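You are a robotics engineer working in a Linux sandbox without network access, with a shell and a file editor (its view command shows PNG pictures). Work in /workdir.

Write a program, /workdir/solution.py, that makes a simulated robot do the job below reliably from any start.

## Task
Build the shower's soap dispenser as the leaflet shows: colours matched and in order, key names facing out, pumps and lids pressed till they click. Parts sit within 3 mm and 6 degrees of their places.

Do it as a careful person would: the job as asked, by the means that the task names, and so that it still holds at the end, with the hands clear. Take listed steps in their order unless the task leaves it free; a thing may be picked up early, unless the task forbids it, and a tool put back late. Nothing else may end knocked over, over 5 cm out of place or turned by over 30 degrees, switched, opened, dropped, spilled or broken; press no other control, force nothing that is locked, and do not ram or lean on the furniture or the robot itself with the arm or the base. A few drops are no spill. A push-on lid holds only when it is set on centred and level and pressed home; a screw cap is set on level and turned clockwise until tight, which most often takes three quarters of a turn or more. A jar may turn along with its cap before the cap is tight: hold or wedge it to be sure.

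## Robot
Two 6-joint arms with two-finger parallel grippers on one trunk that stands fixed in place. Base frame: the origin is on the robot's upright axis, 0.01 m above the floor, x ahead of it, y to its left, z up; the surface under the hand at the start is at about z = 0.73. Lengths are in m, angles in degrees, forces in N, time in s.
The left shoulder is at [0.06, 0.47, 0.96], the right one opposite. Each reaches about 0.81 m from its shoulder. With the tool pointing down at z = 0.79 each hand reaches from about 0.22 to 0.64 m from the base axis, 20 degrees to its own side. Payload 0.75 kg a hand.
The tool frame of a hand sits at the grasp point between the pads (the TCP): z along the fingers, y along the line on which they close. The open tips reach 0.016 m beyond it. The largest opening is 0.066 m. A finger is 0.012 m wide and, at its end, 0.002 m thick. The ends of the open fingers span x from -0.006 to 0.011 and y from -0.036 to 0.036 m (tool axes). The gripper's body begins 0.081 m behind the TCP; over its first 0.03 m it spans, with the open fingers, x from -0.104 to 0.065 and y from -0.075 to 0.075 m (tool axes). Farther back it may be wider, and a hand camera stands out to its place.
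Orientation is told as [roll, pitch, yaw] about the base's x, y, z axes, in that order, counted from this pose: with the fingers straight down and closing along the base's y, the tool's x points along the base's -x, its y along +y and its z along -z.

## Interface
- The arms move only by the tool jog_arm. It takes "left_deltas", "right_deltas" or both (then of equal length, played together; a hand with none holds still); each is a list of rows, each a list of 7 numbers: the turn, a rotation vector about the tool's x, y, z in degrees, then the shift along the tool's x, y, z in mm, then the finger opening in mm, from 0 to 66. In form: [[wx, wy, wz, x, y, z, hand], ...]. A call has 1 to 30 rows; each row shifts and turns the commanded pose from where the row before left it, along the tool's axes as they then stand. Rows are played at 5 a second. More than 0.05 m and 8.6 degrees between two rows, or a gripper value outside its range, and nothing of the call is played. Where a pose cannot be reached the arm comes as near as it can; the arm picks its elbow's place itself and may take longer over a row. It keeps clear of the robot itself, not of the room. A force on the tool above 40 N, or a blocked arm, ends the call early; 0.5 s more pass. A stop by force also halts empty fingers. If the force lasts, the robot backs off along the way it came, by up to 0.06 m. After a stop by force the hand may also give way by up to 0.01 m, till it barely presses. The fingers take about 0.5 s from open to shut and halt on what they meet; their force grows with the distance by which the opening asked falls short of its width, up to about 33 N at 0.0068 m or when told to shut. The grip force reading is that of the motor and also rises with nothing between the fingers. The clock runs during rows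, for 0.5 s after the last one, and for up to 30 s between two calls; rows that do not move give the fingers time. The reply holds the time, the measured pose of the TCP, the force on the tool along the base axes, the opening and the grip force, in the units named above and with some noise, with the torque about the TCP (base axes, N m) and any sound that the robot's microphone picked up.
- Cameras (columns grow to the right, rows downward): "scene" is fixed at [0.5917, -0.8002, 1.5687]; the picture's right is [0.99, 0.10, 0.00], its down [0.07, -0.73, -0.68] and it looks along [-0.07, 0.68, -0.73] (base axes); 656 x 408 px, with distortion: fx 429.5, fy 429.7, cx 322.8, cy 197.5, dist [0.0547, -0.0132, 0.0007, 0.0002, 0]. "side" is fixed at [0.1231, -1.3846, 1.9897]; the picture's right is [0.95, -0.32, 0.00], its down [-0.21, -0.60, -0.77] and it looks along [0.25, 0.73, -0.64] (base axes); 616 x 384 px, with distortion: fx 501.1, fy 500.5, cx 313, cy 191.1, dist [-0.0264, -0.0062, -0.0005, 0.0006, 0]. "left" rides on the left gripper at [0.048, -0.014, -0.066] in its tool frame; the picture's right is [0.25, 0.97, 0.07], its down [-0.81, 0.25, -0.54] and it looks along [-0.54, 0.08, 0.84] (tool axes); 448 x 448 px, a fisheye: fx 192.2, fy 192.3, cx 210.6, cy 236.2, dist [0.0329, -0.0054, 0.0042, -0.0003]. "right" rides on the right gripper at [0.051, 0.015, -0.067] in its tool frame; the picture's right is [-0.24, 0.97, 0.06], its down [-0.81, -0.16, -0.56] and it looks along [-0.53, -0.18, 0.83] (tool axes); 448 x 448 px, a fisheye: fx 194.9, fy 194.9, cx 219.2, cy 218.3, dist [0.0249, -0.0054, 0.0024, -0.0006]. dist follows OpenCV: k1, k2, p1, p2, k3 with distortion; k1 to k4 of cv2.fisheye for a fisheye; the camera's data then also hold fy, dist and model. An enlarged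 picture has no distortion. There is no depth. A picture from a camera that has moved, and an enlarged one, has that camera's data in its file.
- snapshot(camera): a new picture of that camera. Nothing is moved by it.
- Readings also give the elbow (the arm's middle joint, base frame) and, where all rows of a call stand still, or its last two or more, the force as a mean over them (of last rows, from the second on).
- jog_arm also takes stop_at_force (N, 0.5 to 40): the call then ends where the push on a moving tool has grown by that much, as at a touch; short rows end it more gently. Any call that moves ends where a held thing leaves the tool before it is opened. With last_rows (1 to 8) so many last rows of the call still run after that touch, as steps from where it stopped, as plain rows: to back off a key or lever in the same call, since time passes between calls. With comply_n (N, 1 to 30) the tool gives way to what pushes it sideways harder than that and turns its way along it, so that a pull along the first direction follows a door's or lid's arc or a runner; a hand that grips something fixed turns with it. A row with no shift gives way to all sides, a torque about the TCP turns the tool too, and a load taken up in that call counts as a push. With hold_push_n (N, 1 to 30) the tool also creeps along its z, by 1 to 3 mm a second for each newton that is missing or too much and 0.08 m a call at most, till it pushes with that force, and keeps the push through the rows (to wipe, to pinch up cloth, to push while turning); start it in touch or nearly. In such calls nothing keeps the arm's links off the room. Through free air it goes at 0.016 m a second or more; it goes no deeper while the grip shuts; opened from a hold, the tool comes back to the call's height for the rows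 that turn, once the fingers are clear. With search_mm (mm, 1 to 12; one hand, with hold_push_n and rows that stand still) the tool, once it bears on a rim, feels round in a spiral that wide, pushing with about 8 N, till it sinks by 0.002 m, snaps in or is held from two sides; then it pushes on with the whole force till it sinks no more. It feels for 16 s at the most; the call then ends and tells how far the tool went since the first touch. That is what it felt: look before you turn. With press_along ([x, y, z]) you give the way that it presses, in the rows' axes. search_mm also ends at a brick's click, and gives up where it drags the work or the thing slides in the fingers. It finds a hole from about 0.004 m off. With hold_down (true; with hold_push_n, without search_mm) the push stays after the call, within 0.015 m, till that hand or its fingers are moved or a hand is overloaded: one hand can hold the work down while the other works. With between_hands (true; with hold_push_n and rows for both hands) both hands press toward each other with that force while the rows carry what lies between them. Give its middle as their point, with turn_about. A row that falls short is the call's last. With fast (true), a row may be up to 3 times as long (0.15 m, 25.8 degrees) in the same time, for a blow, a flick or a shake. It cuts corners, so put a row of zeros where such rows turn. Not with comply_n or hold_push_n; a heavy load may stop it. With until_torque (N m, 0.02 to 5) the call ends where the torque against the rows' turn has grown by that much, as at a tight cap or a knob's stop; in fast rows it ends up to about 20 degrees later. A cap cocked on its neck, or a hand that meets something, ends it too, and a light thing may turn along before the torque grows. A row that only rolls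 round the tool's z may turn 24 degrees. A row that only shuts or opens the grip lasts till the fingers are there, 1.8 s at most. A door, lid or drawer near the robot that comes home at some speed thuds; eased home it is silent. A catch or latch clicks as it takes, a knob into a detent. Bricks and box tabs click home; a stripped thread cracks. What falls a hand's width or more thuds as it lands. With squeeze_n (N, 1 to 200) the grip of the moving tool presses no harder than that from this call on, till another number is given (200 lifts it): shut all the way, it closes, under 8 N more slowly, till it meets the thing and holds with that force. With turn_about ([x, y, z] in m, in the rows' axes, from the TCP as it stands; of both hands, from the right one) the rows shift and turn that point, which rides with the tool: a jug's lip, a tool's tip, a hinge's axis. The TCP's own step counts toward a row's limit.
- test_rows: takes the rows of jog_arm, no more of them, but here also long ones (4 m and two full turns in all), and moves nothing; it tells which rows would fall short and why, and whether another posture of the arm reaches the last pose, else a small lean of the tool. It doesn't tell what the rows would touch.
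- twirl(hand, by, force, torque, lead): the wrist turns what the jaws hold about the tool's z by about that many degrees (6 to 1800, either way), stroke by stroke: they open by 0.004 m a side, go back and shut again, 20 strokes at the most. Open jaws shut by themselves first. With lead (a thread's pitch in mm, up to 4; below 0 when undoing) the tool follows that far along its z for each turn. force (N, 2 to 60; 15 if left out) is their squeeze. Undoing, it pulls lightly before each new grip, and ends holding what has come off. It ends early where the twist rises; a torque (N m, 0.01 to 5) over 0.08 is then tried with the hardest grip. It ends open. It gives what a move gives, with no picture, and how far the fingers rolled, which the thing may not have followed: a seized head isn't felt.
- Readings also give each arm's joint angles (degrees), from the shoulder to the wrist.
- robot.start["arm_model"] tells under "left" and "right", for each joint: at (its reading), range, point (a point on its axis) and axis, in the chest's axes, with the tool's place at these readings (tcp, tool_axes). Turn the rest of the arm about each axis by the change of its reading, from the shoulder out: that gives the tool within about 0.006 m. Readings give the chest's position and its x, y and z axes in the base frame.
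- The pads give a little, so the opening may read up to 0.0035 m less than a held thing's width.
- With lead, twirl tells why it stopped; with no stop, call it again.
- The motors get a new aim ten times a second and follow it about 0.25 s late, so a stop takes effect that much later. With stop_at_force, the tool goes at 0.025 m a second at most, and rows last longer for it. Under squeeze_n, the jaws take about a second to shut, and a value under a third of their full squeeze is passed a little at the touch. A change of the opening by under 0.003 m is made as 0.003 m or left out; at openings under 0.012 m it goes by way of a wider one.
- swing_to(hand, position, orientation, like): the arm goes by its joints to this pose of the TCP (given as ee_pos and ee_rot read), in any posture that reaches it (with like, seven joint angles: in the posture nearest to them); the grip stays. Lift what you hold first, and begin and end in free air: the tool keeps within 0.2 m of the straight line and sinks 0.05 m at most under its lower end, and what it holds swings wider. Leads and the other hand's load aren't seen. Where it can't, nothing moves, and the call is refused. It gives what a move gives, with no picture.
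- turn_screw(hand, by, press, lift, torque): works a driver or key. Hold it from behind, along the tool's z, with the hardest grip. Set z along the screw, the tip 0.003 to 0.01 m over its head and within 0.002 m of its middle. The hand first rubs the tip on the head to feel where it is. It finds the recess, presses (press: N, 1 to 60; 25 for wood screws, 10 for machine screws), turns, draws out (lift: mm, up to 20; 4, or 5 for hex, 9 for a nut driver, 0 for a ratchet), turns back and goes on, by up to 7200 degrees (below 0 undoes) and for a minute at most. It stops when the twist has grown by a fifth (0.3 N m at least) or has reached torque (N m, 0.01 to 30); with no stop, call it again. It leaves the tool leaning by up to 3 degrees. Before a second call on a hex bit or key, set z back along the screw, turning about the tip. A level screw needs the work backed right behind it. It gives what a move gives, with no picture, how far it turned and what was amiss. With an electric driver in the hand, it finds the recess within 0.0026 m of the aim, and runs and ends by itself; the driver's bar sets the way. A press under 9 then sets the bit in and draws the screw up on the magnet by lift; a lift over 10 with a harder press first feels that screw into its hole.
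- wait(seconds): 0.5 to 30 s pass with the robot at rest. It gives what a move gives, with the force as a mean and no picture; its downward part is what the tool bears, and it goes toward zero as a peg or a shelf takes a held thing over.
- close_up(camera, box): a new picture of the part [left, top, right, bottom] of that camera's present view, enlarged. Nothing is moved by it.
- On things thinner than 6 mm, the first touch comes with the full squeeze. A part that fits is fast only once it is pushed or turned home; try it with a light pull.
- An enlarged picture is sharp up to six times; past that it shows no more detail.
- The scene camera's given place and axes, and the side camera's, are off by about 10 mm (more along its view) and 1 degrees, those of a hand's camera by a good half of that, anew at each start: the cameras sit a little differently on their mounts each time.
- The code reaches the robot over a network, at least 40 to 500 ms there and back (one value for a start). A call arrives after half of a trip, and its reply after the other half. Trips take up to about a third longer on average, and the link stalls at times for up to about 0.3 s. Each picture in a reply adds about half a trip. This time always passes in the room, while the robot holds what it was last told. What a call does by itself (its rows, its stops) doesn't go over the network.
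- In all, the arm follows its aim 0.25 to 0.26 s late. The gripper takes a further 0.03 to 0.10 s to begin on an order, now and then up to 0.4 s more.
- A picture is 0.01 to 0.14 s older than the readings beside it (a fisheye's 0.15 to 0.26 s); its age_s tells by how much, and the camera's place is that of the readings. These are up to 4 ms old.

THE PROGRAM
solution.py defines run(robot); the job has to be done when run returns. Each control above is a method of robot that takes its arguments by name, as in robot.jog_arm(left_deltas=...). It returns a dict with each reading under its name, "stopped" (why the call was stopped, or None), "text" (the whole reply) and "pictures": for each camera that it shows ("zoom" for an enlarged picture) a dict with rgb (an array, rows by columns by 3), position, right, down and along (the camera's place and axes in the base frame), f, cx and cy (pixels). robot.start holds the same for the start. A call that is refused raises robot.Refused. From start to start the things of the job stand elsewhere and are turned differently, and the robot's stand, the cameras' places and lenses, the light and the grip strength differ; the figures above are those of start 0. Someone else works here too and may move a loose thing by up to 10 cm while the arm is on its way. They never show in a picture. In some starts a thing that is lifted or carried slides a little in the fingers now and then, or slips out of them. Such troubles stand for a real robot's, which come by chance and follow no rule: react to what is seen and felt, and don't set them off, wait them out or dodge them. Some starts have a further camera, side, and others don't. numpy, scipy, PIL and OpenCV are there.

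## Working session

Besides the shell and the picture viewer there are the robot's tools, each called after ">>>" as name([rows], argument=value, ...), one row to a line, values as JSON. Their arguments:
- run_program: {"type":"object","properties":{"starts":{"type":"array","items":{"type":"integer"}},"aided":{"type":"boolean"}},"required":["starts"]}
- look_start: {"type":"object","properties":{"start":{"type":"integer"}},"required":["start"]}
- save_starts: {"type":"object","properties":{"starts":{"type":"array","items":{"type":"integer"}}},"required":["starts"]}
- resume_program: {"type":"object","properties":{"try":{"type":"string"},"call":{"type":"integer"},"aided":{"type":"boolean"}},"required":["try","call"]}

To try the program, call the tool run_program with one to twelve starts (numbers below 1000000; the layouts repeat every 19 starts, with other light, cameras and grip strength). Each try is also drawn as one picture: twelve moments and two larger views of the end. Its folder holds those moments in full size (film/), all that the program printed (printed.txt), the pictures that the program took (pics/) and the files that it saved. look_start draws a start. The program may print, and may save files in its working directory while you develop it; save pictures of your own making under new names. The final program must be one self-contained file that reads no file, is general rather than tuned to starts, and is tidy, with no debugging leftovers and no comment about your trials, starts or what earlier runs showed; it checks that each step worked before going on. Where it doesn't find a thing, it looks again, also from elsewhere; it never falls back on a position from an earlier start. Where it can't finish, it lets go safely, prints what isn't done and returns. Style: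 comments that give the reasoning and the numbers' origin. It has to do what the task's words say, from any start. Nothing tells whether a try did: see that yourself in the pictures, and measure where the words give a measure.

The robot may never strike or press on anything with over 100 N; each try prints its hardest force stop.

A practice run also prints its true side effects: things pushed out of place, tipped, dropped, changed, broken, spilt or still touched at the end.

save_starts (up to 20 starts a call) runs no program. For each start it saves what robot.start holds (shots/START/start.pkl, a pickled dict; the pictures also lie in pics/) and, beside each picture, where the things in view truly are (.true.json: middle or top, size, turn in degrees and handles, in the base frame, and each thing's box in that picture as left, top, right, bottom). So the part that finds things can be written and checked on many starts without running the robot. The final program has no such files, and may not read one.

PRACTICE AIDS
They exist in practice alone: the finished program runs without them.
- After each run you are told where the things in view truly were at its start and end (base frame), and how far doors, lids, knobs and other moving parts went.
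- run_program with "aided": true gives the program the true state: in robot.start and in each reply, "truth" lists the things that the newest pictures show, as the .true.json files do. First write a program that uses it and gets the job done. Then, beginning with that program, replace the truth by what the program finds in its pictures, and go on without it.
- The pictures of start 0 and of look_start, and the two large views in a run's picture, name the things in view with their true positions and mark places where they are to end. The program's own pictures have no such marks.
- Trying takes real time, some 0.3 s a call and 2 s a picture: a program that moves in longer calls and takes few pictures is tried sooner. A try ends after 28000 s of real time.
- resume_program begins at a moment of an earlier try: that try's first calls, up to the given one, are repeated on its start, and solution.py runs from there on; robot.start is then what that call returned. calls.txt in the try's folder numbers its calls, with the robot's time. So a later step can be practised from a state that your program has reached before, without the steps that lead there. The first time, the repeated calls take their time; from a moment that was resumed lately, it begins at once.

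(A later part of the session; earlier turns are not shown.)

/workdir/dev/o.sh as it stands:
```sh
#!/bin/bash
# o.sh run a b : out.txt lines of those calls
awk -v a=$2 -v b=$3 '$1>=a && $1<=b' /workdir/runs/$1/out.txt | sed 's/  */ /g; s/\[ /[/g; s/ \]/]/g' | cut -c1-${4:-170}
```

```bash
cd /workdir && dev/o.sh 047_start174 150 760 200 | grep -v "  lower\|  press" | head -150
```

```text
150 identify grey 0.99 [0.582 -0.168 0.743] ['scene', 'right'] [(0.64, 'pump', 90, 51), (0.63, 'pump', 90, 51), (0.62, 'pump', 90, 49), (0.59, 'pump', 90, 50), (0.38, 'pump', 90, -126), (0.23, 'strain
150 identify grey 0.93 [0.144 0.567 0.743] [] [(0.12, 'strainer', 0, 0), (0.0, 'bar', 0, 91), (0.0, 'bar', 0, 89), (0.0, 'bar', 0, 80), (0.0, 'bar', 0, 70), (0.0, 'bar', 0, 69)]
152 identify grey 0.99 [0.591 0.397 0.743] ['scene', 'left'] [(0.86, 'strainer', 0, 0), (0.25, 'bar', 0, 158), (0.0, 'bar', 0, 165), (0.0, 'bar', 0, 162), (0.0, 'bar', 0, 154), (0.0, 'bar', 0, 26)]
153 identify grey 0.91 [0.149 0.597 0.743] ['scene'] [(0.0, 'strainer', 0, 0), (0.0, 'bar', 0, 64), (0.0, 'bar', 0, 59), (0.0, 'bar', 0, 58), (0.0, 'bar', 0, 56)]
155 identify grey 0.99 [0.331 0.159 0.743] ['scene', 'right'] [(0.64, 'bar', 0, 115), (0.62, 'bar', 0, 114), (0.6, 'bar', 0, 115), (0.44, 'bar', 0, 117), (0.18, 'strainer', 0, 0)]
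157 identify grey 0.99 [0.332 0.155 0.743] ['scene', 'side'] [(0.17, 'strainer', 0, 0)]
158 identify grey 0.94 [0.152 0.536 0.743] ['scene'] [(0.11, 'strainer', 0, 0)]
160 identify grey 0.73 [0.377 0.589 0.743] ['side', 'scene'] [(0.84, 'strainer', 0, 0)]
162 identify grey 0.93 [0.354 0.481 0.743] ['side', 'scene'] [(0.83, 'strainer', 0, 0)]
172 identify blue 0.83 [0.397 -0.204 0.743] ['right', 'side'] [(0.81, 'valve', 0, 0), (0.45, 'valve', 118, 160), (0.43, 'valve', 118, 153), (0.42, 'valve', 118, 149), (0.41, 'valve', 66, -28), (0.4, '
172 adjust 0.83 [0.07 0.26 0.41 0.41 0.52 0.52] [array([0.007, 0.002, -0.001, 0.002, -0.001, -0.004, 0.]), array([0.001, -0.008, -0.002, 0.002, 0. , -0.002, 0.])]
172 plan grey pump 5.7 moves 1 left grip 30 [1. 2.7]
182 grey pump found [0.3 0.1 -0. 0.3 0.8 0.8] 0.91
185 grip [0.2 -0.1 1.2] [-0.1 0.5 -0.3 0.5 -0. 1.6] -1.5
187 hold grey pump 0.91
192 hold grey pump 0.87
202 look [0.7 0.4 -0. 0.2 1.6 44.4] moved [0.3 0.4 -0.3 0.6 0.4 0.] [0.87, 0.82] 0.92
205 look [-0.1 0.2 0. 0.1 -0. 21.4] moved [0.3 0.2 -0.3 0.5 0.4 -0.] [0.84, 0.83] 0.91
211 over [0.2 0.2 -0.2 -0.2 -0.3 17.8]
212 lower [-0.4 0.3 0.1 -0.1 -1.2 15.2] [-5.9 4.5 6.4]
213 lower [-0.6 0.4 0.1 -0.7 -1.4 15.3] [-6.1 5.4 8.1]
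218 over [0.1 -0.1 0.2 0.1 -0.2 18.3]
219 lower [0. -0.3 -0.2 0.5 0.5 13.3] [0.4 -1.4 2.4]
220 lower [-0.1 -0.3 -0.1 0.3 -0.2 12.] [-2.9 1.5 2.4]
221 lower [-0.3 0.1 -0. -0. -0.4 0.7] [-7. 2.4 5.5]
222 lower [-0.4 0.1 -0. -0.2 -0.5 0.6] [-6.9 4.6 7.7]
223 lower [-0.7 0.5 0.3 -0.3 -1. 0.4] [-13.2 4.5 13.1]
224 press 10 [-3.2 1.7 14.1] [0.7 -0.4 0.1] held
225 press 13 [-3.7 -0.3 15.2] [0.8 -0.5 0.] held
226 TEXT heard: snap
226 press 16 [-3.5 0.7 17.8] [0.2 -0.2 -1.] heard: snap held
232 look [0.3 0. -0. 0. 0.5 -0.] moved [-0. 0.3 0. -0.3 0. -0.] [0.85, 0.83] 0.93
232 sits grey pump [0.3 0. -0. 0. 0.5 -0.]
232 plan grey pump 5.1 moves 1 left grip 6 [1.2 1.9]
244 grey pump found [0.3 -0. 0. -0.2 0.9 0.8] 0.9
247 grip [0.1 -0.5 0.8] [0.2 -0.3 -0.3 -0.2 0. 0.9] -1.8
249 hold grey pump 0.88
252 TEXT stopped in row 18 (left hand): the held thing left the tool; the commanded pose is now the measured one
253 ! Setback: the left arm was stopped: stopped in row 18 (left hand): the held thing left the tool; the commanded pose is now the measured one 253
254 ! Setback: the grey pump has slipped out of the fingers 254
273 look [0. 0. 0. -0. 0. -17.] moved [0. 0. 0. 0. 0. 0.] [0.13, 0.13] 0.93
273 best fit grey pump [0.15 0.26 0.31 0.24 0.28 0.2 0.16] [29.5 -16.4 0.7 4.5 8.4 18.]
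275 best fit grey pump [0.49 0.33 0.38 0.31 0.23 0.25 0.3] [19.7 -2.1 0.8 2.3 4.8 -4.8]
290 identify grey 0.81 [0.327 0.507 0.743] ['left', 'scene'] [(0.17, 'pump', 0, 0), (0.0, 'pump', 180, 0), (0.0, 'pump', 90, 128), (0.0, 'pump', 90, 121), (0.0, 'pump', 90, 97), (0.0, 'pump', 90, -25)
295 identify grey 0.0 [0.347 0.438 0.743] ['left', 'scene'] [(0.17, 'pump', 0, 0), (0.0, 'pump', 180, 0), (0.0, 'pump', 90, 60), (0.0, 'pump', 90, -110), (0.0, 'pump', 90, -119), (0.0, 'pump', 90, -15
300 identify grey 0.89 [0.378 0.293 0.743] ['left', 'scene'] [(0.11, 'pump', 180, 0), (0.1, 'pump', 0, 0), (0.0, 'pump', 90, 100), (0.0, 'pump', 90, -72), (0.0, 'pump', 90, -79), (0.0, 'pump', 90, -89
305 identify grey 0.84 [0.397 0.212 0.743] ['left', 'scene'] [(0.22, 'pump', 90, -160), (0.21, 'pump', 90, 35), (0.21, 'pump', 90, 32), (0.16, 'pump', 0, 0), (0.15, 'pump', 180, 0), (0.0, 'pump', 90, 
310 identify grey 0.94 [0.417 0.179 0.743] ['left', 'scene'] [(0.21, 'pump', 180, 0), (0.21, 'pump', 0, 0), (0.0, 'pump', 90, 8), (0.0, 'pump', 90, 5), (0.0, 'pump', 90, 0), (0.0, 'pump', 90, -173)]
315 identify grey 0.9 [0.545 0.127 0.743] ['left', 'scene'] [(0.14, 'pump', 90, -135), (0.13, 'pump', 90, 173), (0.13, 'pump', 90, 165), (0.13, 'pump', 90, -146), (0.12, 'pump', 180, 0), (0.11, 'pump'
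321 identify grey 0.72 [0.149 0.547 0.743] ['left', 'scene'] [(0.18, 'pump', 90, 1), (0.16, 'pump', 90, 2), (0.15, 'pump', 90, 1), (0.14, 'pump', 90, 0), (0.13, 'pump', 90, -177), (0.06, 'pump', 180, 
358 identify grey 0.0 [0.354 0.444 0.743] ['left', 'scene'] [(0.0, 'pump', 180, 0), (0.0, 'pump', 90, 62), (0.0, 'pump', 90, 56), (0.0, 'pump', 90, -117), (0.0, 'pump', 90, -131), (0.0, 'pump', 90, -1
364 identify grey 0.94 [0.413 0.178 0.743] ['left', 'scene'] [(0.0, 'pump', 180, 0), (0.0, 'pump', 90, 9), (0.0, 'pump', 90, 2), (0.0, 'pump', 90, -163), (0.0, 'pump', 90, -174), (0.0, 'pump', 90, -17
369 identify grey 0.94 [0.377 0.297 0.743] ['left', 'scene'] [(0.15, 'pump', 0, 0), (0.06, 'pump', 180, 0), (0.0, 'pump', 90, 105), (0.0, 'pump', 90, 102), (0.0, 'pump', 90, -72), (0.0, 'pump', 90, -7
374 identify grey 0.95 [0.398 0.208 0.743] ['left', 'scene'] [(0.19, 'pump', 0, 0), (0.18, 'pump', 180, 0), (0.17, 'pump', 90, -87), (0.0, 'pump', 90, 8), (0.0, 'pump', 90, -71), (0.0, 'pump', 90, -17
382 identify grey 0.91 [0.818 -0.087 0.743] ['right', 'scene'] [(0.22, 'pump', 0, 0), (0.0, 'pump', 180, 0), (0.0, 'pump', 90, 16), (0.0, 'pump', 90, -137), (0.0, 'pump', 90, -162), (0.0, 'pump', 90, 
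387 identify grey 0.97 [0.386 -0.21 0.743] ['right', 'scene'] [(0.19, 'pump', 0, 0), (0.18, 'pump', 180, 0), (0.15, 'pump', 90, -159), (0.15, 'pump', 90, -165), (0.13, 'pump', 90, 116), (0.13, 'pump',
395 identify grey 0.95 [0.391 0.239 0.743] ['left', 'scene'] [(0.16, 'pump', 180, 0), (0.16, 'pump', 0, 0), (0.0, 'pump', 90, 105), (0.0, 'pump', 90, 104), (0.0, 'pump', 90, 94), (0.0, 'pump', 90, -75
433 identify grey 0.74 [0.143 0.571 0.743] ['left'] [(0.18, 'pump', 90, 0), (0.17, 'pump', 90, 0), (0.11, 'pump', 90, 18), (0.09, 'pump', 180, 0), (0.08, 'pump', 90, -157), (0.08, 'pump', 0, 0)]
437 identify grey 0.38 [0.14 0.603 0.743] ['left'] [(0.23, 'pump', 180, 0), (0.19, 'pump', 0, 0), (0.17, 'pump', 90, -151), (0.15, 'pump', 90, -146), (0.14, 'pump', 90, -83), (0.12, 'pump', 90, -118)]
442 identify grey 0.78 [0.159 0.504 0.743] ['left'] [(0.31, 'pump', 90, -89), (0.29, 'pump', 90, -88), (0.24, 'pump', 90, 91), (0.24, 'pump', 90, 90), (0.22, 'pump', 90, -78), (0.19, 'pump', 180, 0)]
446 identify grey 0.93 [0.151 0.539 0.743] ['left'] [(0.15, 'pump', 90, -92), (0.14, 'pump', 90, 91), (0.14, 'pump', 90, -99), (0.11, 'pump', 90, 89), (0.09, 'pump', 0, 0), (0.08, 'pump', 180, 0)]
451 identify grey 0.41 [0.128 0.633 0.743] ['left'] [(0.22, 'pump', 180, 0), (0.21, 'pump', 0, 0), (0.18, 'pump', 90, -45), (0.17, 'pump', 90, -47), (0.0, 'pump', 90, 101), (0.0, 'pump', 90, -79)]
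457 identify grey 0.4 [0.168 0.589 0.743] ['left', 'side'] [(0.16, 'pump', 90, 108), (0.11, 'pump', 90, -77), (0.09, 'pump', 0, 0), (0.0, 'pump', 180, 0), (0.0, 'pump', 90, 116), (0.0, 'pump', 90, -48
462 identify grey 0.75 [0.158 0.628 0.743] ['left', 'scene'] [(0.0, 'pump', 180, 0), (0.0, 'pump', 90, 115), (0.0, 'pump', 90, 114), (0.0, 'pump', 90, -74), (0.0, 'pump', 90, -89), (0.0, 'pump', 90, -
462 plan grey pump 6.7 moves 2 right grip 37 [0.2 0.4]
471 grey pump found [0. -0. -0. 0.3 2.8 0.1] 0.89
474 grip [-0.1 -0.4 0.4] [0.1 -0. 0.1 -0.5 -1. -0.2] -0.6
476 hold grey pump 0.9
480 hold grey pump 0.89
487 lower [-0.3 -0.1 -0.2 -1.4 0.6 1.9] [-3.4 -6.1 4.6]
488 lower [-0.4 -0.2 -0.5 -1.8 0.2 2.5] [-1.8 -1.8 9.1]
492 plan grey pump 4.1 moves 1 left grip 5 [0.7 1.4]
502 grey pump found [0.2 0.1 0. 0.2 -0.6 0.8] 0.9
507 grip [-0.6 -0.6 0.1] [0.3 -0.1 -0.2 -0.4 0.3 -0.3] -1.8
509 hold grey pump 0.9
513 hold grey pump 0.88
525 look [-0.3 0.2 0. -1. 0.4 45.3] moved [-0.1 0.2 -0.3 0.4 0.5 -0.3] [0.87, 0.77] 0.87
528 look [0.7 -0.1 0. 0.6 1.7 20.] moved [0. -0. -0.1 0.2 0.5 -0.2] [0.87, 0.58] 0.85
533 over [0.2 0.2 0. -0.2 -0.2 18.7]
534 lower [-0.2 -0. -0. 0.7 0.6 15.6] [1.3 -1.3 2.7]
535 lower [-0.5 0.1 0.3 -0.2 -0.3 14.7] [-10. 3.5 9.5]
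542 over [-0.1 0.2 0.4 -1.2 -1.1 19.3]
543 lower [0.1 -0.1 -0.3 -0.4 -0.3 15.1] [-1.6 -2.5 5.4]
544 lower [-0.2 -0. -0.3 -0.5 -0.3 14.8] [-4. -0.2 8.3]
546 over [-0.1 -0.1 -0.1 0.3 -0. 18.6]
547 lower [-0.5 0.2 -0.1 -0.6 -1.3 15.6] [-7. 2.1 9.1]
548 lower [-0.6 0.4 0.4 -0.6 -1.3 15.5] [-10. 4.4 12.2]
551 look [0. 0.2 0. -0.3 0.7 19.9] moved [-0.1 -0.1 -0.3 0.2 0.6 -0.2] [0.88, 0.5] 0.87
556 over [-0.3 0.2 0.3 0.2 0.2 19.1]
557 lower [-0.1 0.2 -0.1 -1. -0.7 15.1] [-4. 3.9 2.7]
558 lower [0.4 -0.1 -0.5 -0.7 0.6 10.6] [0.5 -0.4 2.8]
559 lower [0.2 0.2 -0.2 -0.7 -0.1 2.6] [-4.5 2.8 2.]
560 lower [0. 0.1 -0. -0.7 -0.1 1.1] [-4.5 3.6 6.]
561 lower [-0.1 0.1 -0.1 -0.6 -0.3 0.8] [-5.5 -0.2 10.6]
562 press 10 [1.1 -1.3 13.5] [0.2 -0.5 0.5] held
563 press 13 [0.3 -1.1 15.9] [0.2 -0.3 0.4] held
564 press 16 [0. -0.2 20.6] [0.4 -0.4 0.2] held
565 TEXT heard: snap
565 press 19 [1.6 0. 21.7] [-0.4 -0.3 -0.9] heard: snap held
571 look [0.2 0.7 -0. -0.8 0.3 -0.] moved [-0.7 0.2 0. -0.3 -0.4 -0.] [0.86, 0.84] 0.85
571 sits grey pump [0.2 0.7 -0. -0.8 0.3 -0.]
589 look [0. 0. 0. 0. 0. -17.] moved [0. 0. 0. 0. 0. 0.] [0.08, 0.13] 0.93
589 best fit grey pump [0.18 0.21 0.21 0.19 0.2 0.22 0.23] [26.8 1.7 2.7 -5.2 12.9 5.7]
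591 best fit grey pump [0.25 0.39 0.45 0.45 0.35 0.4 0.29] [-12.7 46.3 152.7 -77.6 38.6 -2.9]
606 identify grey 0.91 [0.235 0.375 0.743] ['left', 'scene'] [(0.0, 'pump', 180, 0), (0.0, 'pump', 90, 124), (0.0, 'pump', 90, 117), (0.0, 'pump', 90, 116), (0.0, 'pump', 90, 108), (0.0, 'pump', 90, -
611 identify grey 0.79 [0.357 0.449 0.743] ['left', 'right'] [(0.0, 'pump', 180, 0), (0.0, 'pump', 90, 179), (0.0, 'pump', 90, 174), (0.0, 'pump', 90, -7), (0.0, 'pump', 90, -168), (0.0, 'pump', 90, -
617 identify grey 0.47 [0.476 0.987 0.743] ['left', 'scene'] [(0.05, 'pump', 0, 0), (0.04, 'pump', 180, 0), (0.04, 'pump', 90, 177), (0.04, 'pump', 90, 85), (0.04, 'pump', 90, -6), (0.04, 'pump', 90, 
622 identify grey 0.52 [0.18 0.917 0.743] ['left', 'scene'] [(0.05, 'pump', 180, 0), (0.05, 'pump', 90, 10), (0.05, 'pump', 90, 7), (0.05, 'pump', 90, -170), (0.05, 'pump', 0, 0), (0.04, 'pump', 90, 3
628 identify grey 0.9 [0.376 0.301 0.743] ['left', 'scene'] [(0.11, 'pump', 0, 0), (0.05, 'pump', 180, 0), (0.0, 'pump', 90, 101), (0.0, 'pump', 90, 90), (0.0, 'pump', 90, -75), (0.0, 'pump', 90, -82)
633 identify grey 0.89 [0.545 0.127 0.743] ['left', 'scene'] [(0.15, 'pump', 180, 0), (0.14, 'pump', 90, 23), (0.13, 'pump', 90, -123), (0.13, 'pump', 90, -124), (0.13, 'pump', 90, -132), (0.12, 'pump
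638 identify grey 0.51 [0.417 0.179 0.743] ['left', 'scene'] [(0.25, 'pump', 90, 12), (0.2, 'pump', 0, 0), (0.17, 'pump', 180, 0), (0.0, 'pump', 90, 25), (0.0, 'pump', 90, 4), (0.0, 'pump', 90, 0)]
675 identify grey 0.79 [0.357 0.449 0.743] ['left', 'right'] [(0.0, 'pump', 180, 0), (0.0, 'pump', 90, -103), (0.0, 'pump', 90, -116), (0.0, 'pump', 90, -127), (0.0, 'pump', 90, -135), (0.0, 'pump', 9
681 identify grey 0.95 [0.417 0.179 0.743] ['left', 'scene'] [(0.22, 'pump', 180, 0), (0.15, 'pump', 0, 0), (0.0, 'pump', 90, 8), (0.0, 'pump', 90, -150), (0.0, 'pump', 90, -154), (0.0, 'pump', 90, -1
686 identify grey 0.94 [0.478 0.321 0.743] ['left', 'scene'] [(0.0, 'pump', 180, 0), (0.0, 'pump', 90, 103), (0.0, 'pump', 90, 72), (0.0, 'pump', 90, -88), (0.0, 'pump', 0, 0)]
724 identify grey 0.68 [0.354 0.444 0.743] ['left', 'scene'] [(0.0, 'pump', 180, 0), (0.0, 'pump', 90, 63), (0.0, 'pump', 90, 46), (0.0, 'pump', 90, 37), (0.0, 'pump', 90, -119), (0.0, 'pump', 0, 0)]
729 identify grey 0.0 [0.158 0.508 0.743] ['left', 'scene'] [(0.15, 'pump', 90, 91), (0.15, 'pump', 90, 89), (0.14, 'pump', 90, -88), (0.12, 'pump', 90, 95), (0.12, 'pump', 90, -97), (0.05, 'pump', 18
733 identify grey 0.9 [0.148 0.551 0.743] ['left'] [(0.28, 'pump', 90, -87), (0.23, 'pump', 90, 92), (0.21, 'pump', 90, 90), (0.18, 'pump', 90, 104), (0.18, 'pump', 90, -75), (0.16, 'pump', 180, 0)]
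738 identify grey 0.95 [0.14 0.582 0.743] ['left'] [(0.11, 'pump', 0, 0), (0.09, 'pump', 180, 0), (0.09, 'pump', 90, 175), (0.09, 'pump', 90, 173), (0.08, 'pump', 90, 171), (0.08, 'pump', 90, 158)]
743 identify grey 0.93 [0.131 0.621 0.743] ['left'] [(0.0, 'pump', 180, 0), (0.0, 'pump', 90, 111), (0.0, 'pump', 90, 109), (0.0, 'pump', 90, 90), (0.0, 'pump', 90, -91), (0.0, 'pump', 90, -121)]
748 identify grey 0.52 [0.124 0.652 0.743] ['left'] [(0.0, 'pump', 180, 0), (0.0, 'pump', 90, 109), (0.0, 'pump', 90, -74), (0.0, 'pump', 90, -76), (0.0, 'pump', 90, -77), (0.0, 'pump', 0, 0)]
753 identify grey 0.67 [0.159 0.607 0.743] ['left', 'scene'] [(0.13, 'pump', 90, -96), (0.12, 'pump', 90, -133), (0.11, 'pump', 90, 84), (0.11, 'pump', 90, 80), (0.11, 'pump', 90, -90), (0.0, 'pump', 
753 ! Setback: no further pump is to be seen 753
```

```bash
cd /workdir && dev/o.sh 047_start180 150 720 200 | grep -v "  lower\|  press" | head -130
```

```text
151 identify blue 0.99 [0.556 -0.182 0.736] ['side', 'right'] [(0.78, 'valve', 0, 0)]
153 identify grey 0.99 [0.612 0.028 0.736] ['side', 'left'] [(0.7, 'pump', 90, 31), (0.69, 'pump', 90, 31), (0.45, 'pump', 90, -147), (0.44, 'pump', 90, -147), (0.28, 'strainer', 0, 0), (0.0, 'bar', 0
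155 identify grey 0.99 [0.478 -0.433 0.736] ['side', 'scene'] [(0.72, 'pump', 90, 54), (0.37, 'pump', 90, -122), (0.36, 'pump', 90, -127), (0.21, 'strainer', 0, 0), (0.2, 'bar', 0, 133), (0.19, 'bar',
156 identify grey 0.99 [0.33 -0.286 0.736] ['side'] [(0.7, 'pump', 90, -149), (0.7, 'pump', 90, -150), (0.44, 'pump', 90, 29), (0.43, 'pump', 90, 29), (0.36, 'bar', 0, 70), (0.36, 'bar', 0, 68)]
158 identify grey 0.91 [0.63 -0.311 0.736] ['right', 'scene'] [(0.85, 'strainer', 0, 0), (0.19, 'bar', 0, 63), (0.18, 'bar', 0, 68), (0.0, 'bar', 0, 121), (0.0, 'bar', 0, 114), (0.0, 'bar', 0, 46)]
160 identify grey 0.99 [0.558 -0.466 0.736] ['scene', 'side'] [(0.85, 'strainer', 0, 0), (0.0, 'bar', 0, 70), (0.0, 'bar', 0, 67), (0.0, 'bar', 0, 35), (0.0, 'bar', 0, 29)]
162 identify grey 0.99 [0.538 0.48 0.736] ['left', 'scene'] [(0.85, 'strainer', 0, 0), (0.22, 'bar', 0, -1), (0.19, 'bar', 0, 168), (0.17, 'bar', 0, 166), (0.16, 'bar', 0, 162), (0.16, 'bar', 0, 160)]
163 identify grey 0.99 [0.353 -0.16 0.736] ['side'] [(0.88, 'bar', 0, 68), (0.87, 'bar', 0, 68)]
163 adjust 0.86 [0.28 0.45 0.47 0.47 0.53 0.54] [array([-0.004, 0.002, 0.002, 0. , 0.002, 0. , 0.]), array([-0.003, 0.012, 0.001, -0. , -0.001, 0. , 0.])]
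163 plan grey pump 38.8 moves 2 left grip 38 [31.2 1.1]
170 grey pump found [0.1 0.1 -0. 0. 0.7 -0.5] 0.86
177 grip [0.3 0.2 0.5] [-0. 0.6 -0.2 0.2 0.4 0.4] -7.1
180 best fit grey pump [0.86 0.85 0.86 0.86 0.83 0.86 0.85] [1.9 4.5 16.7 -2.5 0.5 1.]
180 plan grey pump 7.7 moves 2 left grip 38 [0. 1.2]
185 hold grey pump 0.88
192 lower [0.2 0.3 0.1 1. 0.8 0.4] [0.7 0.8 2.8]
193 lower [-0.3 0.5 0.4 2. -0.9 0.2] [-5.8 3.2 6.9]
197 plan grey pump 3.8 moves 1 right grip 31 [0.3 1.5]
207 grey pump found [-0.3 -0.2 -0. 0.6 1.8 0.4] 0.9
211 grip [-0.2 -0.2 -0.4] [0.1 -0.1 -0.1 -0.1 0.4 -0.4] -1.5
213 hold grey pump 0.91
217 hold grey pump 0.9
227 look [0.7 -0.2 0. 0. -0.1 45.5] moved [0.1 0.3 -0.1 -0. 0.1 0.5] [0.86, 0.79] 0.87
231 look [0.9 -0.3 -0. 0.1 0.9 21.1] moved [0. 0.7 0.1 0.2 0.5 0.2] [0.82, 0.88] 0.88
235 over [0.1 0.2 0.1 -0.1 0.2 18.2]
236 lower [-0. -0.1 0. 0.1 -0.1 10.8] [-5.7 -7.7 2.8]
237 lower [0.1 -0.3 -0.1 0.3 0.1 1.1] [-8.1 -7.8 6.1]
238 lower [-0.2 -0.1 -0.4 0.2 0.1 1.1] [-8.5 -10.5 6.9]
239 lower [-0.4 -0.2 -0.4 0.3 -0.1 1.] [-12.2 -10.4 11.6]
240 press 10 [-3. -0.6 13.9] [0.4 0.1 0.9] held
241 press 13 [-4.7 -3.3 18.] [0.5 0. 0.8] held
242 TEXT heard: snap
242 press 16 [-2.9 -1.3 19.9] [0.3 -0.4 -0.2] heard: snap held
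248 look [0.2 -0.5 0. 0.4 0.4 0.] moved [0.5 -0.1 0. -0.2 0.3 0.] [0.89, 0.82] 0.89
248 sits grey pump [0.2 -0.5 0. 0.4 0.4 0.]
248 plan grey pump 3.7 moves 1 right grip 31 [0.5 1.3]
258 grey pump found [-0.1 -0. 0. 0.2 1.6 0.6] 0.91
263 grip [0.1 -0.4 1.] [-0.1 0.1 0. -0.1 -0.3 1.8] -1.5
265 hold grey pump 0.93
269 hold grey pump 0.91
279 look [0.1 0.5 -0. -0.1 0.1 42.3] moved [0.1 0. -0.2 0. 0.1 0.3] [0.84, 0.83] 0.93
282 look [0.1 0.2 -0. -0.7 0.4 20.1] moved [0.2 0.1 -0.2 0.1 0.2 0.1] [0.81, 0.87] 0.93
288 over [-0. -0.2 -0.4 -0.5 0.4 17.2]
289 lower [-0.3 -0.1 -0. 0.5 -1.1 15.6] [-6.2 -7.5 5.3]
296 over [0.2 0. 0.1 -1. 0.7 17.6]
297 lower [-0.4 0. 0.2 1.1 -1.8 16.2] [-3.6 -5.6 5.1]
304 over [-0.1 0.3 -0.2 -0. -0.3 18.3]
305 lower [0.2 0.3 0. 0.2 0.1 9.8] [-8.2 -9.4 5.2]
306 lower [-0. 0.2 0.1 0.1 -0.5 1.2] [-2.8 -1.7 4.5]
307 lower [-0.1 0.2 0.2 0.1 -0.5 1.1] [-3.4 -1.4 4.8]
308 lower [-0.5 0.2 -0.3 0.2 -1. 0.8] [-11.1 -10.2 13.4]
309 press 10 [0.7 0.4 13.6] [0.6 0.2 0.6] held
310 press 13 [-2.9 -2.2 17.8] [0.4 -0.1 0.4] held
311 TEXT heard: snap
311 press 16 [-3.2 -2.5 21.6] [0.3 -0.2 -0.4] heard: snap held
317 look [0.5 0.1 0. -0.1 0.6 -0.] moved [-0.4 0.4 0. -0.3 -0.2 -0.] [0.87, 0.8] 0.91
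317 sits grey pump [0.5 0.1 0. -0.1 0.6 -0.]
317 plan grey pump 4.2 moves 1 right grip 5 [0.6 1.6]
326 grey pump found [-1.4 -1.6 -0. 7.3 -5.5 -4.8] 0.07
326 ! Setback: the grey pump is not where it was 326
346 identify grey 0.98 [0.451 0.194 0.736] ['left', 'scene'] [(0.33, 'pump', 180, 0), (0.33, 'pump', 0, 0), (0.0, 'pump', 90, 170), (0.0, 'pump', 90, -7)]
351 identify grey 0.84 [0.456 0.225 0.736] ['left', 'scene'] [(0.34, 'pump', 180, 0), (0.32, 'pump', 0, 0), (0.0, 'pump', 90, -7), (0.0, 'pump', 90, -86), (0.0, 'pump', 90, -94)]
360 identify grey 0.91 [0.709 -0.484 0.736] ['right', 'side'] [(0.0, 'pump', 180, 0), (0.0, 'pump', 90, 90), (0.0, 'pump', 90, 81), (0.0, 'pump', 90, 80), (0.0, 'pump', 90, 70), (0.0, 'pump', 90, -100
369 identify grey 0.84 [0.623 0.233 0.736] ['left', 'scene'] [(0.0, 'pump', 180, 0), (0.0, 'pump', 90, 167), (0.0, 'pump', 90, 46), (0.0, 'pump', 90, -102), (0.0, 'pump', 90, -125), (0.0, 'pump', 90, 
408 identify grey 0.99 [0.451 0.194 0.736] ['left', 'scene'] [(0.3, 'pump', 180, 0), (0.28, 'pump', 0, 0), (0.0, 'pump', 90, 172), (0.0, 'pump', 90, 170), (0.0, 'pump', 90, -7)]
413 identify grey 0.79 [0.456 0.225 0.736] ['left', 'scene'] [(0.33, 'pump', 180, 0), (0.29, 'pump', 0, 0), (0.0, 'pump', 90, 172), (0.0, 'pump', 90, 169), (0.0, 'pump', 90, -7), (0.0, 'pump', 90, -8)
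421 identify grey 0.91 [0.709 -0.484 0.736] ['right', 'side'] [(0.0, 'pump', 180, 0), (0.0, 'pump', 90, 83), (0.0, 'pump', 90, 80), (0.0, 'pump', 90, 71), (0.0, 'pump', 90, -92), (0.0, 'pump', 0, 0)]
430 identify grey 0.09 [0.459 0.164 0.736] ['left', 'scene'] [(0.34, 'pump', 0, 0), (0.31, 'pump', 180, 0), (0.0, 'pump', 90, 170), (0.0, 'pump', 90, 169), (0.0, 'pump', 90, -7)]
435 identify grey 0.59 [0.621 0.249 0.736] ['left', 'scene'] [(0.0, 'pump', 180, 0), (0.0, 'pump', 90, 12), (0.0, 'pump', 90, -8), (0.0, 'pump', 90, -17), (0.0, 'pump', 90, -164), (0.0, 'pump', 90, -1
473 identify grey 0.98 [0.451 0.194 0.736] ['left', 'scene'] [(0.31, 'pump', 180, 0), (0.0, 'pump', 90, 172), (0.0, 'pump', 90, 170), (0.0, 'pump', 90, -7), (0.0, 'pump', 0, 0)]
478 identify grey 0.87 [0.456 0.225 0.736] ['left', 'scene'] [(0.32, 'pump', 180, 0), (0.3, 'pump', 0, 0), (0.0, 'pump', 90, 172), (0.0, 'pump', 90, 171), (0.0, 'pump', 90, -7)]
486 identify grey 0.91 [0.709 -0.488 0.736] ['right', 'side'] [(0.0, 'pump', 180, 0), (0.0, 'pump', 90, 90), (0.0, 'pump', 90, 88), (0.0, 'pump', 90, 80), (0.0, 'pump', 90, 79), (0.0, 'pump', 90, -94)
491 identify grey 0.91 [0.719 -0.421 0.736] ['right', 'side'] [(0.0, 'pump', 180, 0), (0.0, 'pump', 90, 87), (0.0, 'pump', 90, 80), (0.0, 'pump', 90, 78), (0.0, 'pump', 90, 70), (0.0, 'pump', 90, -108
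500 identify grey 0.09 [0.459 0.164 0.736] ['left', 'scene'] [(0.0, 'pump', 180, 0), (0.0, 'pump', 90, 170), (0.0, 'pump', 90, -7), (0.0, 'pump', 0, 0)]
509 identify grey 0.91 [0.714 -0.453 0.736] ['right', 'side'] [(0.0, 'pump', 180, 0), (0.0, 'pump', 90, 91), (0.0, 'pump', 90, 89), (0.0, 'pump', 90, 80), (0.0, 'pump', 90, -98), (0.0, 'pump', 0, 0)]
514 identify grey 0.91 [0.723 -0.389 0.736] ['right', 'left'] [(0.0, 'pump', 180, 0), (0.0, 'pump', 90, 87), (0.0, 'pump', 90, 79), (0.0, 'pump', 90, 75), (0.0, 'pump', 90, 69), (0.0, 'pump', 90, -109
514 ! Setback: no further pump is to be seen 514
534 identify grey 0.98 [0.451 0.194 0.736] ['left', 'scene'] [(0.32, 'pump', 180, 0), (0.32, 'pump', 0, 0), (0.0, 'pump', 90, 172), (0.0, 'pump', 90, -7), (0.0, 'pump', 90, -93)]
539 identify grey 0.98 [0.456 0.225 0.736] ['left', 'scene'] [(0.32, 'pump', 180, 0), (0.3, 'pump', 0, 0), (0.0, 'pump', 90, 172), (0.0, 'pump', 90, -7), (0.0, 'pump', 90, -94), (0.0, 'pump', 90, -109
544 identify grey 0.91 [0.622 0.253 0.736] ['left', 'scene'] [(0.0, 'pump', 180, 0), (0.0, 'pump', 90, 21), (0.0, 'pump', 90, -15), (0.0, 'pump', 90, -38), (0.0, 'pump', 90, -128), (0.0, 'pump', 90, -
553 identify grey 0.91 [0.709 -0.484 0.736] ['right', 'side'] [(0.0, 'pump', 180, 0), (0.0, 'pump', 90, 178), (0.0, 'pump', 90, 85), (0.0, 'pump', 90, 81), (0.0, 'pump', 90, 79), (0.0, 'pump', 90, 8)]
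558 identify grey 0.77 [0.439 -0.1 0.736] ['right', 'side'] [(0.15, 'pump', 180, 0), (0.13, 'pump', 0, 0), (0.0, 'pump', 90, 72), (0.0, 'pump', 90, 60), (0.0, 'pump', 90, -96), (0.0, 'pump', 90, -97)]
563 identify grey 0.91 [0.726 -0.373 0.736] ['right', 'left'] [(0.0, 'pump', 180, 0), (0.0, 'pump', 90, 94), (0.0, 'pump', 90, 82), (0.0, 'pump', 90, 78), (0.0, 'pump', 90, 69), (0.0, 'pump', 90, -99)
568 identify grey 0.91 [0.731 -0.342 0.736] ['right', 'scene'] [(0.0, 'pump', 180, 0), (0.0, 'pump', 90, 93), (0.0, 'pump', 90, 85), (0.0, 'pump', 90, 76), (0.0, 'pump', 90, 73), (0.0, 'pump', 90, -99
609 identify grey 0.98 [0.451 0.194 0.736] ['left', 'scene'] [(0.29, 'pump', 180, 0), (0.0, 'pump', 90, 170), (0.0, 'pump', 90, -7), (0.0, 'pump', 0, 0)]
614 identify grey 0.86 [0.456 0.225 0.736] ['left', 'scene'] [(0.0, 'pump', 180, 0), (0.0, 'pump', 90, 171), (0.0, 'pump', 90, -7), (0.0, 'pump', 90, -91), (0.0, 'pump', 90, -95), (0.0, 'pump', 0, 0)]
623 identify grey 0.91 [0.709 -0.488 0.736] ['right', 'side'] [(0.0, 'pump', 180, 0), (0.0, 'pump', 90, 89), (0.0, 'pump', 90, 82), (0.0, 'pump', 90, 80), (0.0, 'pump', 90, 66), (0.0, 'pump', 90, -100
628 identify grey 0.91 [0.713 -0.456 0.736] ['right', 'side'] [(0.0, 'pump', 180, 0), (0.0, 'pump', 90, 90), (0.0, 'pump', 90, 80), (0.0, 'pump', 90, 79), (0.0, 'pump', 90, 65), (0.0, 'pump', 90, -104
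633 identify grey 0.9 [0.765 -0.141 0.736] ['right', 'side'] [(0.0, 'pump', 180, 0), (0.0, 'pump', 90, 88), (0.0, 'pump', 90, 87), (0.0, 'pump', 90, 71), (0.0, 'pump', 90, -101), (0.0, 'pump', 90, -10
638 identify grey 0.91 [0.726 -0.369 0.736] ['right', 'left'] [(0.0, 'pump', 180, 0), (0.0, 'pump', 90, 84), (0.0, 'pump', 90, 82), (0.0, 'pump', 90, 78), (0.0, 'pump', 90, 76), (0.0, 'pump', 90, -97)
646 identify grey 0.09 [0.459 0.164 0.736] ['left', 'scene'] [(0.3, 'pump', 180, 0), (0.3, 'pump', 0, 0), (0.0, 'pump', 90, 170), (0.0, 'pump', 90, -7), (0.0, 'pump', 90, -8), (0.0, 'pump', 90, -77)]
684 identify grey 0.98 [0.451 0.194 0.736] ['left', 'scene'] [(0.0, 'pump', 180, 0), (0.0, 'pump', 90, 171), (0.0, 'pump', 90, 170), (0.0, 'pump', 90, -7), (0.0, 'pump', 0, 0)]
689 identify grey 0.88 [0.456 0.225 0.736] ['left', 'scene'] [(0.0, 'pump', 180, 0), (0.0, 'pump', 90, 170), (0.0, 'pump', 90, -7), (0.0, 'pump', 90, -107), (0.0, 'pump', 0, 0)]
698 identify grey 0.91 [0.709 -0.484 0.736] ['right', 'side'] [(0.0, 'pump', 180, 0), (0.0, 'pump', 90, 87), (0.0, 'pump', 90, 80), (0.0, 'pump', 90, 79), (0.0, 'pump', 90, 67), (0.0, 'pump', 90, -100
703 identify grey 0.91 [0.718 -0.429 0.736] ['right', 'left'] [(0.0, 'pump', 180, 0), (0.0, 'pump', 90, 88), (0.0, 'pump', 90, 85), (0.0, 'pump', 90, 73), (0.0, 'pump', 90, 71), (0.0, 'pump', 90, -109
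708 identify grey 0.9 [0.765 -0.141 0.736] ['right', 'side'] [(0.0, 'pump', 180, 0), (0.0, 'pump', 90, 87), (0.0, 'pump', 90, 66), (0.0, 'pump', 90, 65), (0.0, 'pump', 90, -99), (0.0, 'pump', 0, 0)]
708 ! Setback: no further pump is to be seen 708
```

View /workdir/runs/047_start174/film.png

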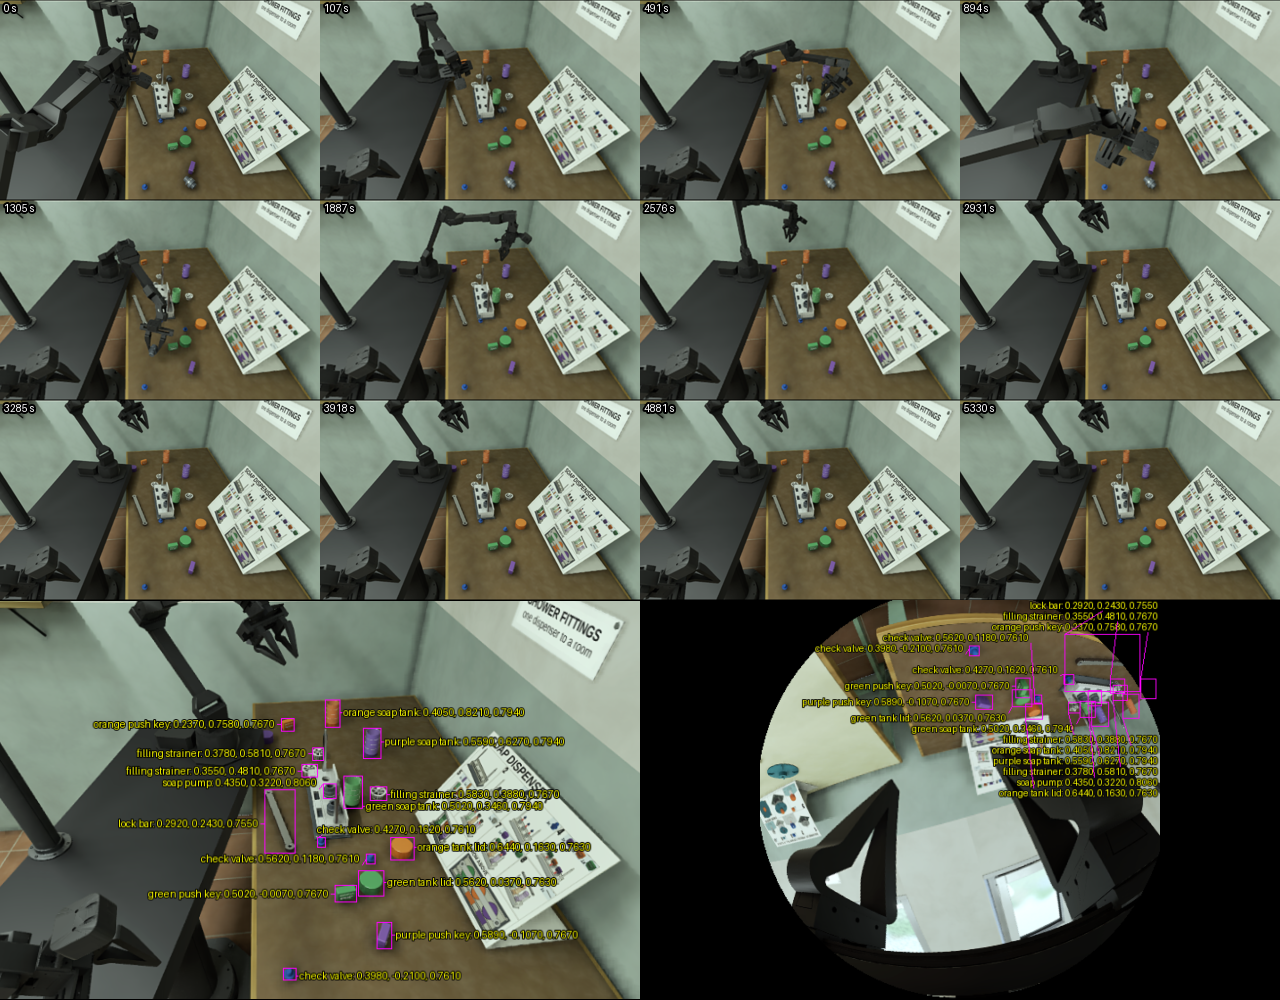

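View /workdir/runs/047_start180/film.png

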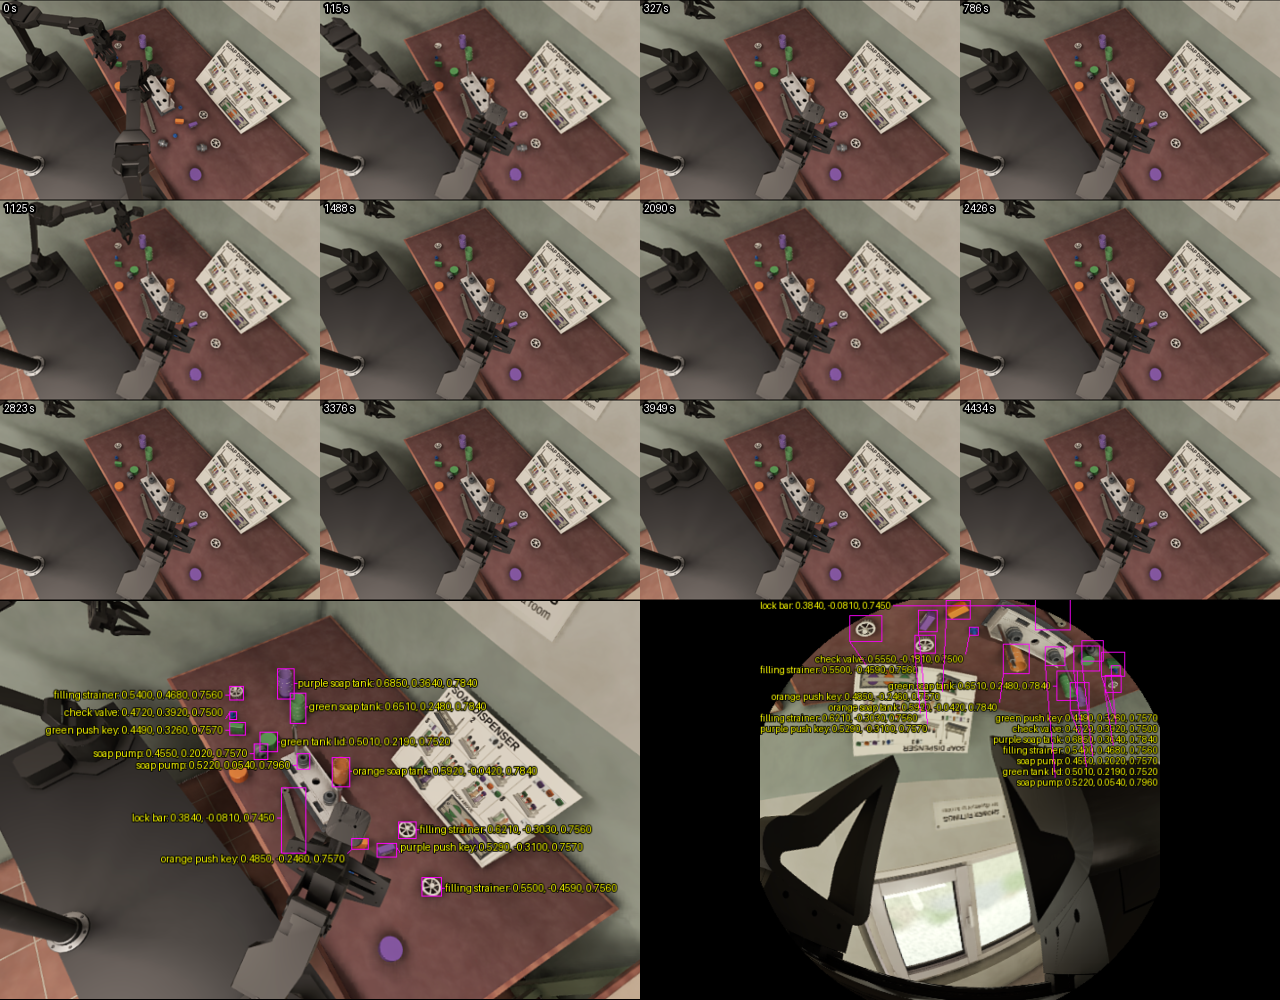

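```bash
cd /workdir && ls runs/047_start174 | head -60; ls runs/047_start174/pics | sed -n '1,5p'; cat dev/v5.py; ls runs/047_start180 | grep "^d0" | head -30
```

```text
calls.txt
d0182_loose.jpg
d0202_look.jpg
d0205_look.jpg
d0232_look.jpg
d0244_loose.jpg
d0273_best.jpg
d0273_look.jpg
d0275_best.jpg
d0471_loose.jpg
d0492_loose.jpg
d0502_loose.jpg
d0518_loose.jpg
d0525_look.jpg
d0528_look.jpg
d0551_look.jpg
d0571_look.jpg
d0589_best.jpg
d0589_look.jpg
d0591_best.jpg
d0767_best.jpg
d0767_look.jpg
d0769_best.jpg
d0959_best.jpg
d0959_look.jpg
d0961_best.jpg
d1148_best.jpg
d1148_look.jpg
d1150_best.jpg
d1348_best.jpg
d1348_look.jpg
d1350_best.jpg
d1545_best.jpg
d1545_look.jpg
d1547_best.jpg
d1724_best.jpg
d1724_look.jpg
d1726_best.jpg
d1922_best.jpg
d1922_look.jpg
d1924_best.jpg
film
film.png
log.pkl
out.txt
pics
printed.txt
solution.py
state_1135.z
state_1334.z
state_1532.z
state_1710.z
state_172.z
state_1908.z
state_2112.z
state_232.z
state_253.z
state_254.z
state_571.z
state_753.z
000_left.json
000_left.png
000_right.json
000_right.png
000_scene.json
# v5.py run out [width] patterns... : pack debug pictures
import sys,glob,cv2,numpy as np
d,out,h=sys.argv[1:4]; h=int(h); fs=sorted({f for p in sys.argv[4:] for f in glob.glob(f'/workdir/runs/{d}/d*{p}*.[jp][pn]g')})
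rows=[[]]; W=1800
for f in fs:
    im=cv2.imread(f); im=cv2.resize(im,(im.shape[1]*h//im.shape[0],h),interpolation=cv2.INTER_AREA)[:,:W].copy(); cv2.putText(im,f.split('/')[-1][1:-4],(3,14),0,.5,(0,255,255),1)
    if sum(i.shape[1] for i in rows[-1])+im.shape[1]>W: rows.append([])
    rows[-1].append(im)
rows=[np.hstack(r) for r in rows if r]; W=max(r.shape[1] for r in rows)
cv2.imwrite(f'/workdir/pics/{out}.png',np.vstack([np.pad(r,((0,0),(0,W-r.shape[1]),(0,0))) for r in rows])); print(len(fs),len(rows))
d0170_loose.jpg
d0180_best.jpg
d0197_loose.jpg
d0207_loose.jpg
d0227_look.jpg
d0231_look.jpg
d0248_look.jpg
d0258_loose.jpg
d0279_look.jpg
d0282_look.jpg
d0317_look.jpg
d0326_loose.jpg
```

```bash
cd /workdir && python dev/v5.py 047_start174 a174 440 0244_ 0273_ 0275_ 0518_ 0589_look 0591_; python dev/v5.py 047_start180 a180 440 0170_ 0180_ 0197_ 0326_; ls runs/047_start174/pics | wc -l; ls runs/047_start174/pics | tail -5; ls runs/047_start174/film
```

```text
7 4
4 2
1740
995_zoom.png
996_zoom.json
996_zoom.png
999_left.json
999_left.png
00_0s.png
01_107s.png
02_491s.png
03_894s.png
04_1305s.png
05_1887s.png
06_2576s.png
07_2931s.png
08_3285s.png
09_3918s.png
10_4881s.png
11_5330s.png
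```

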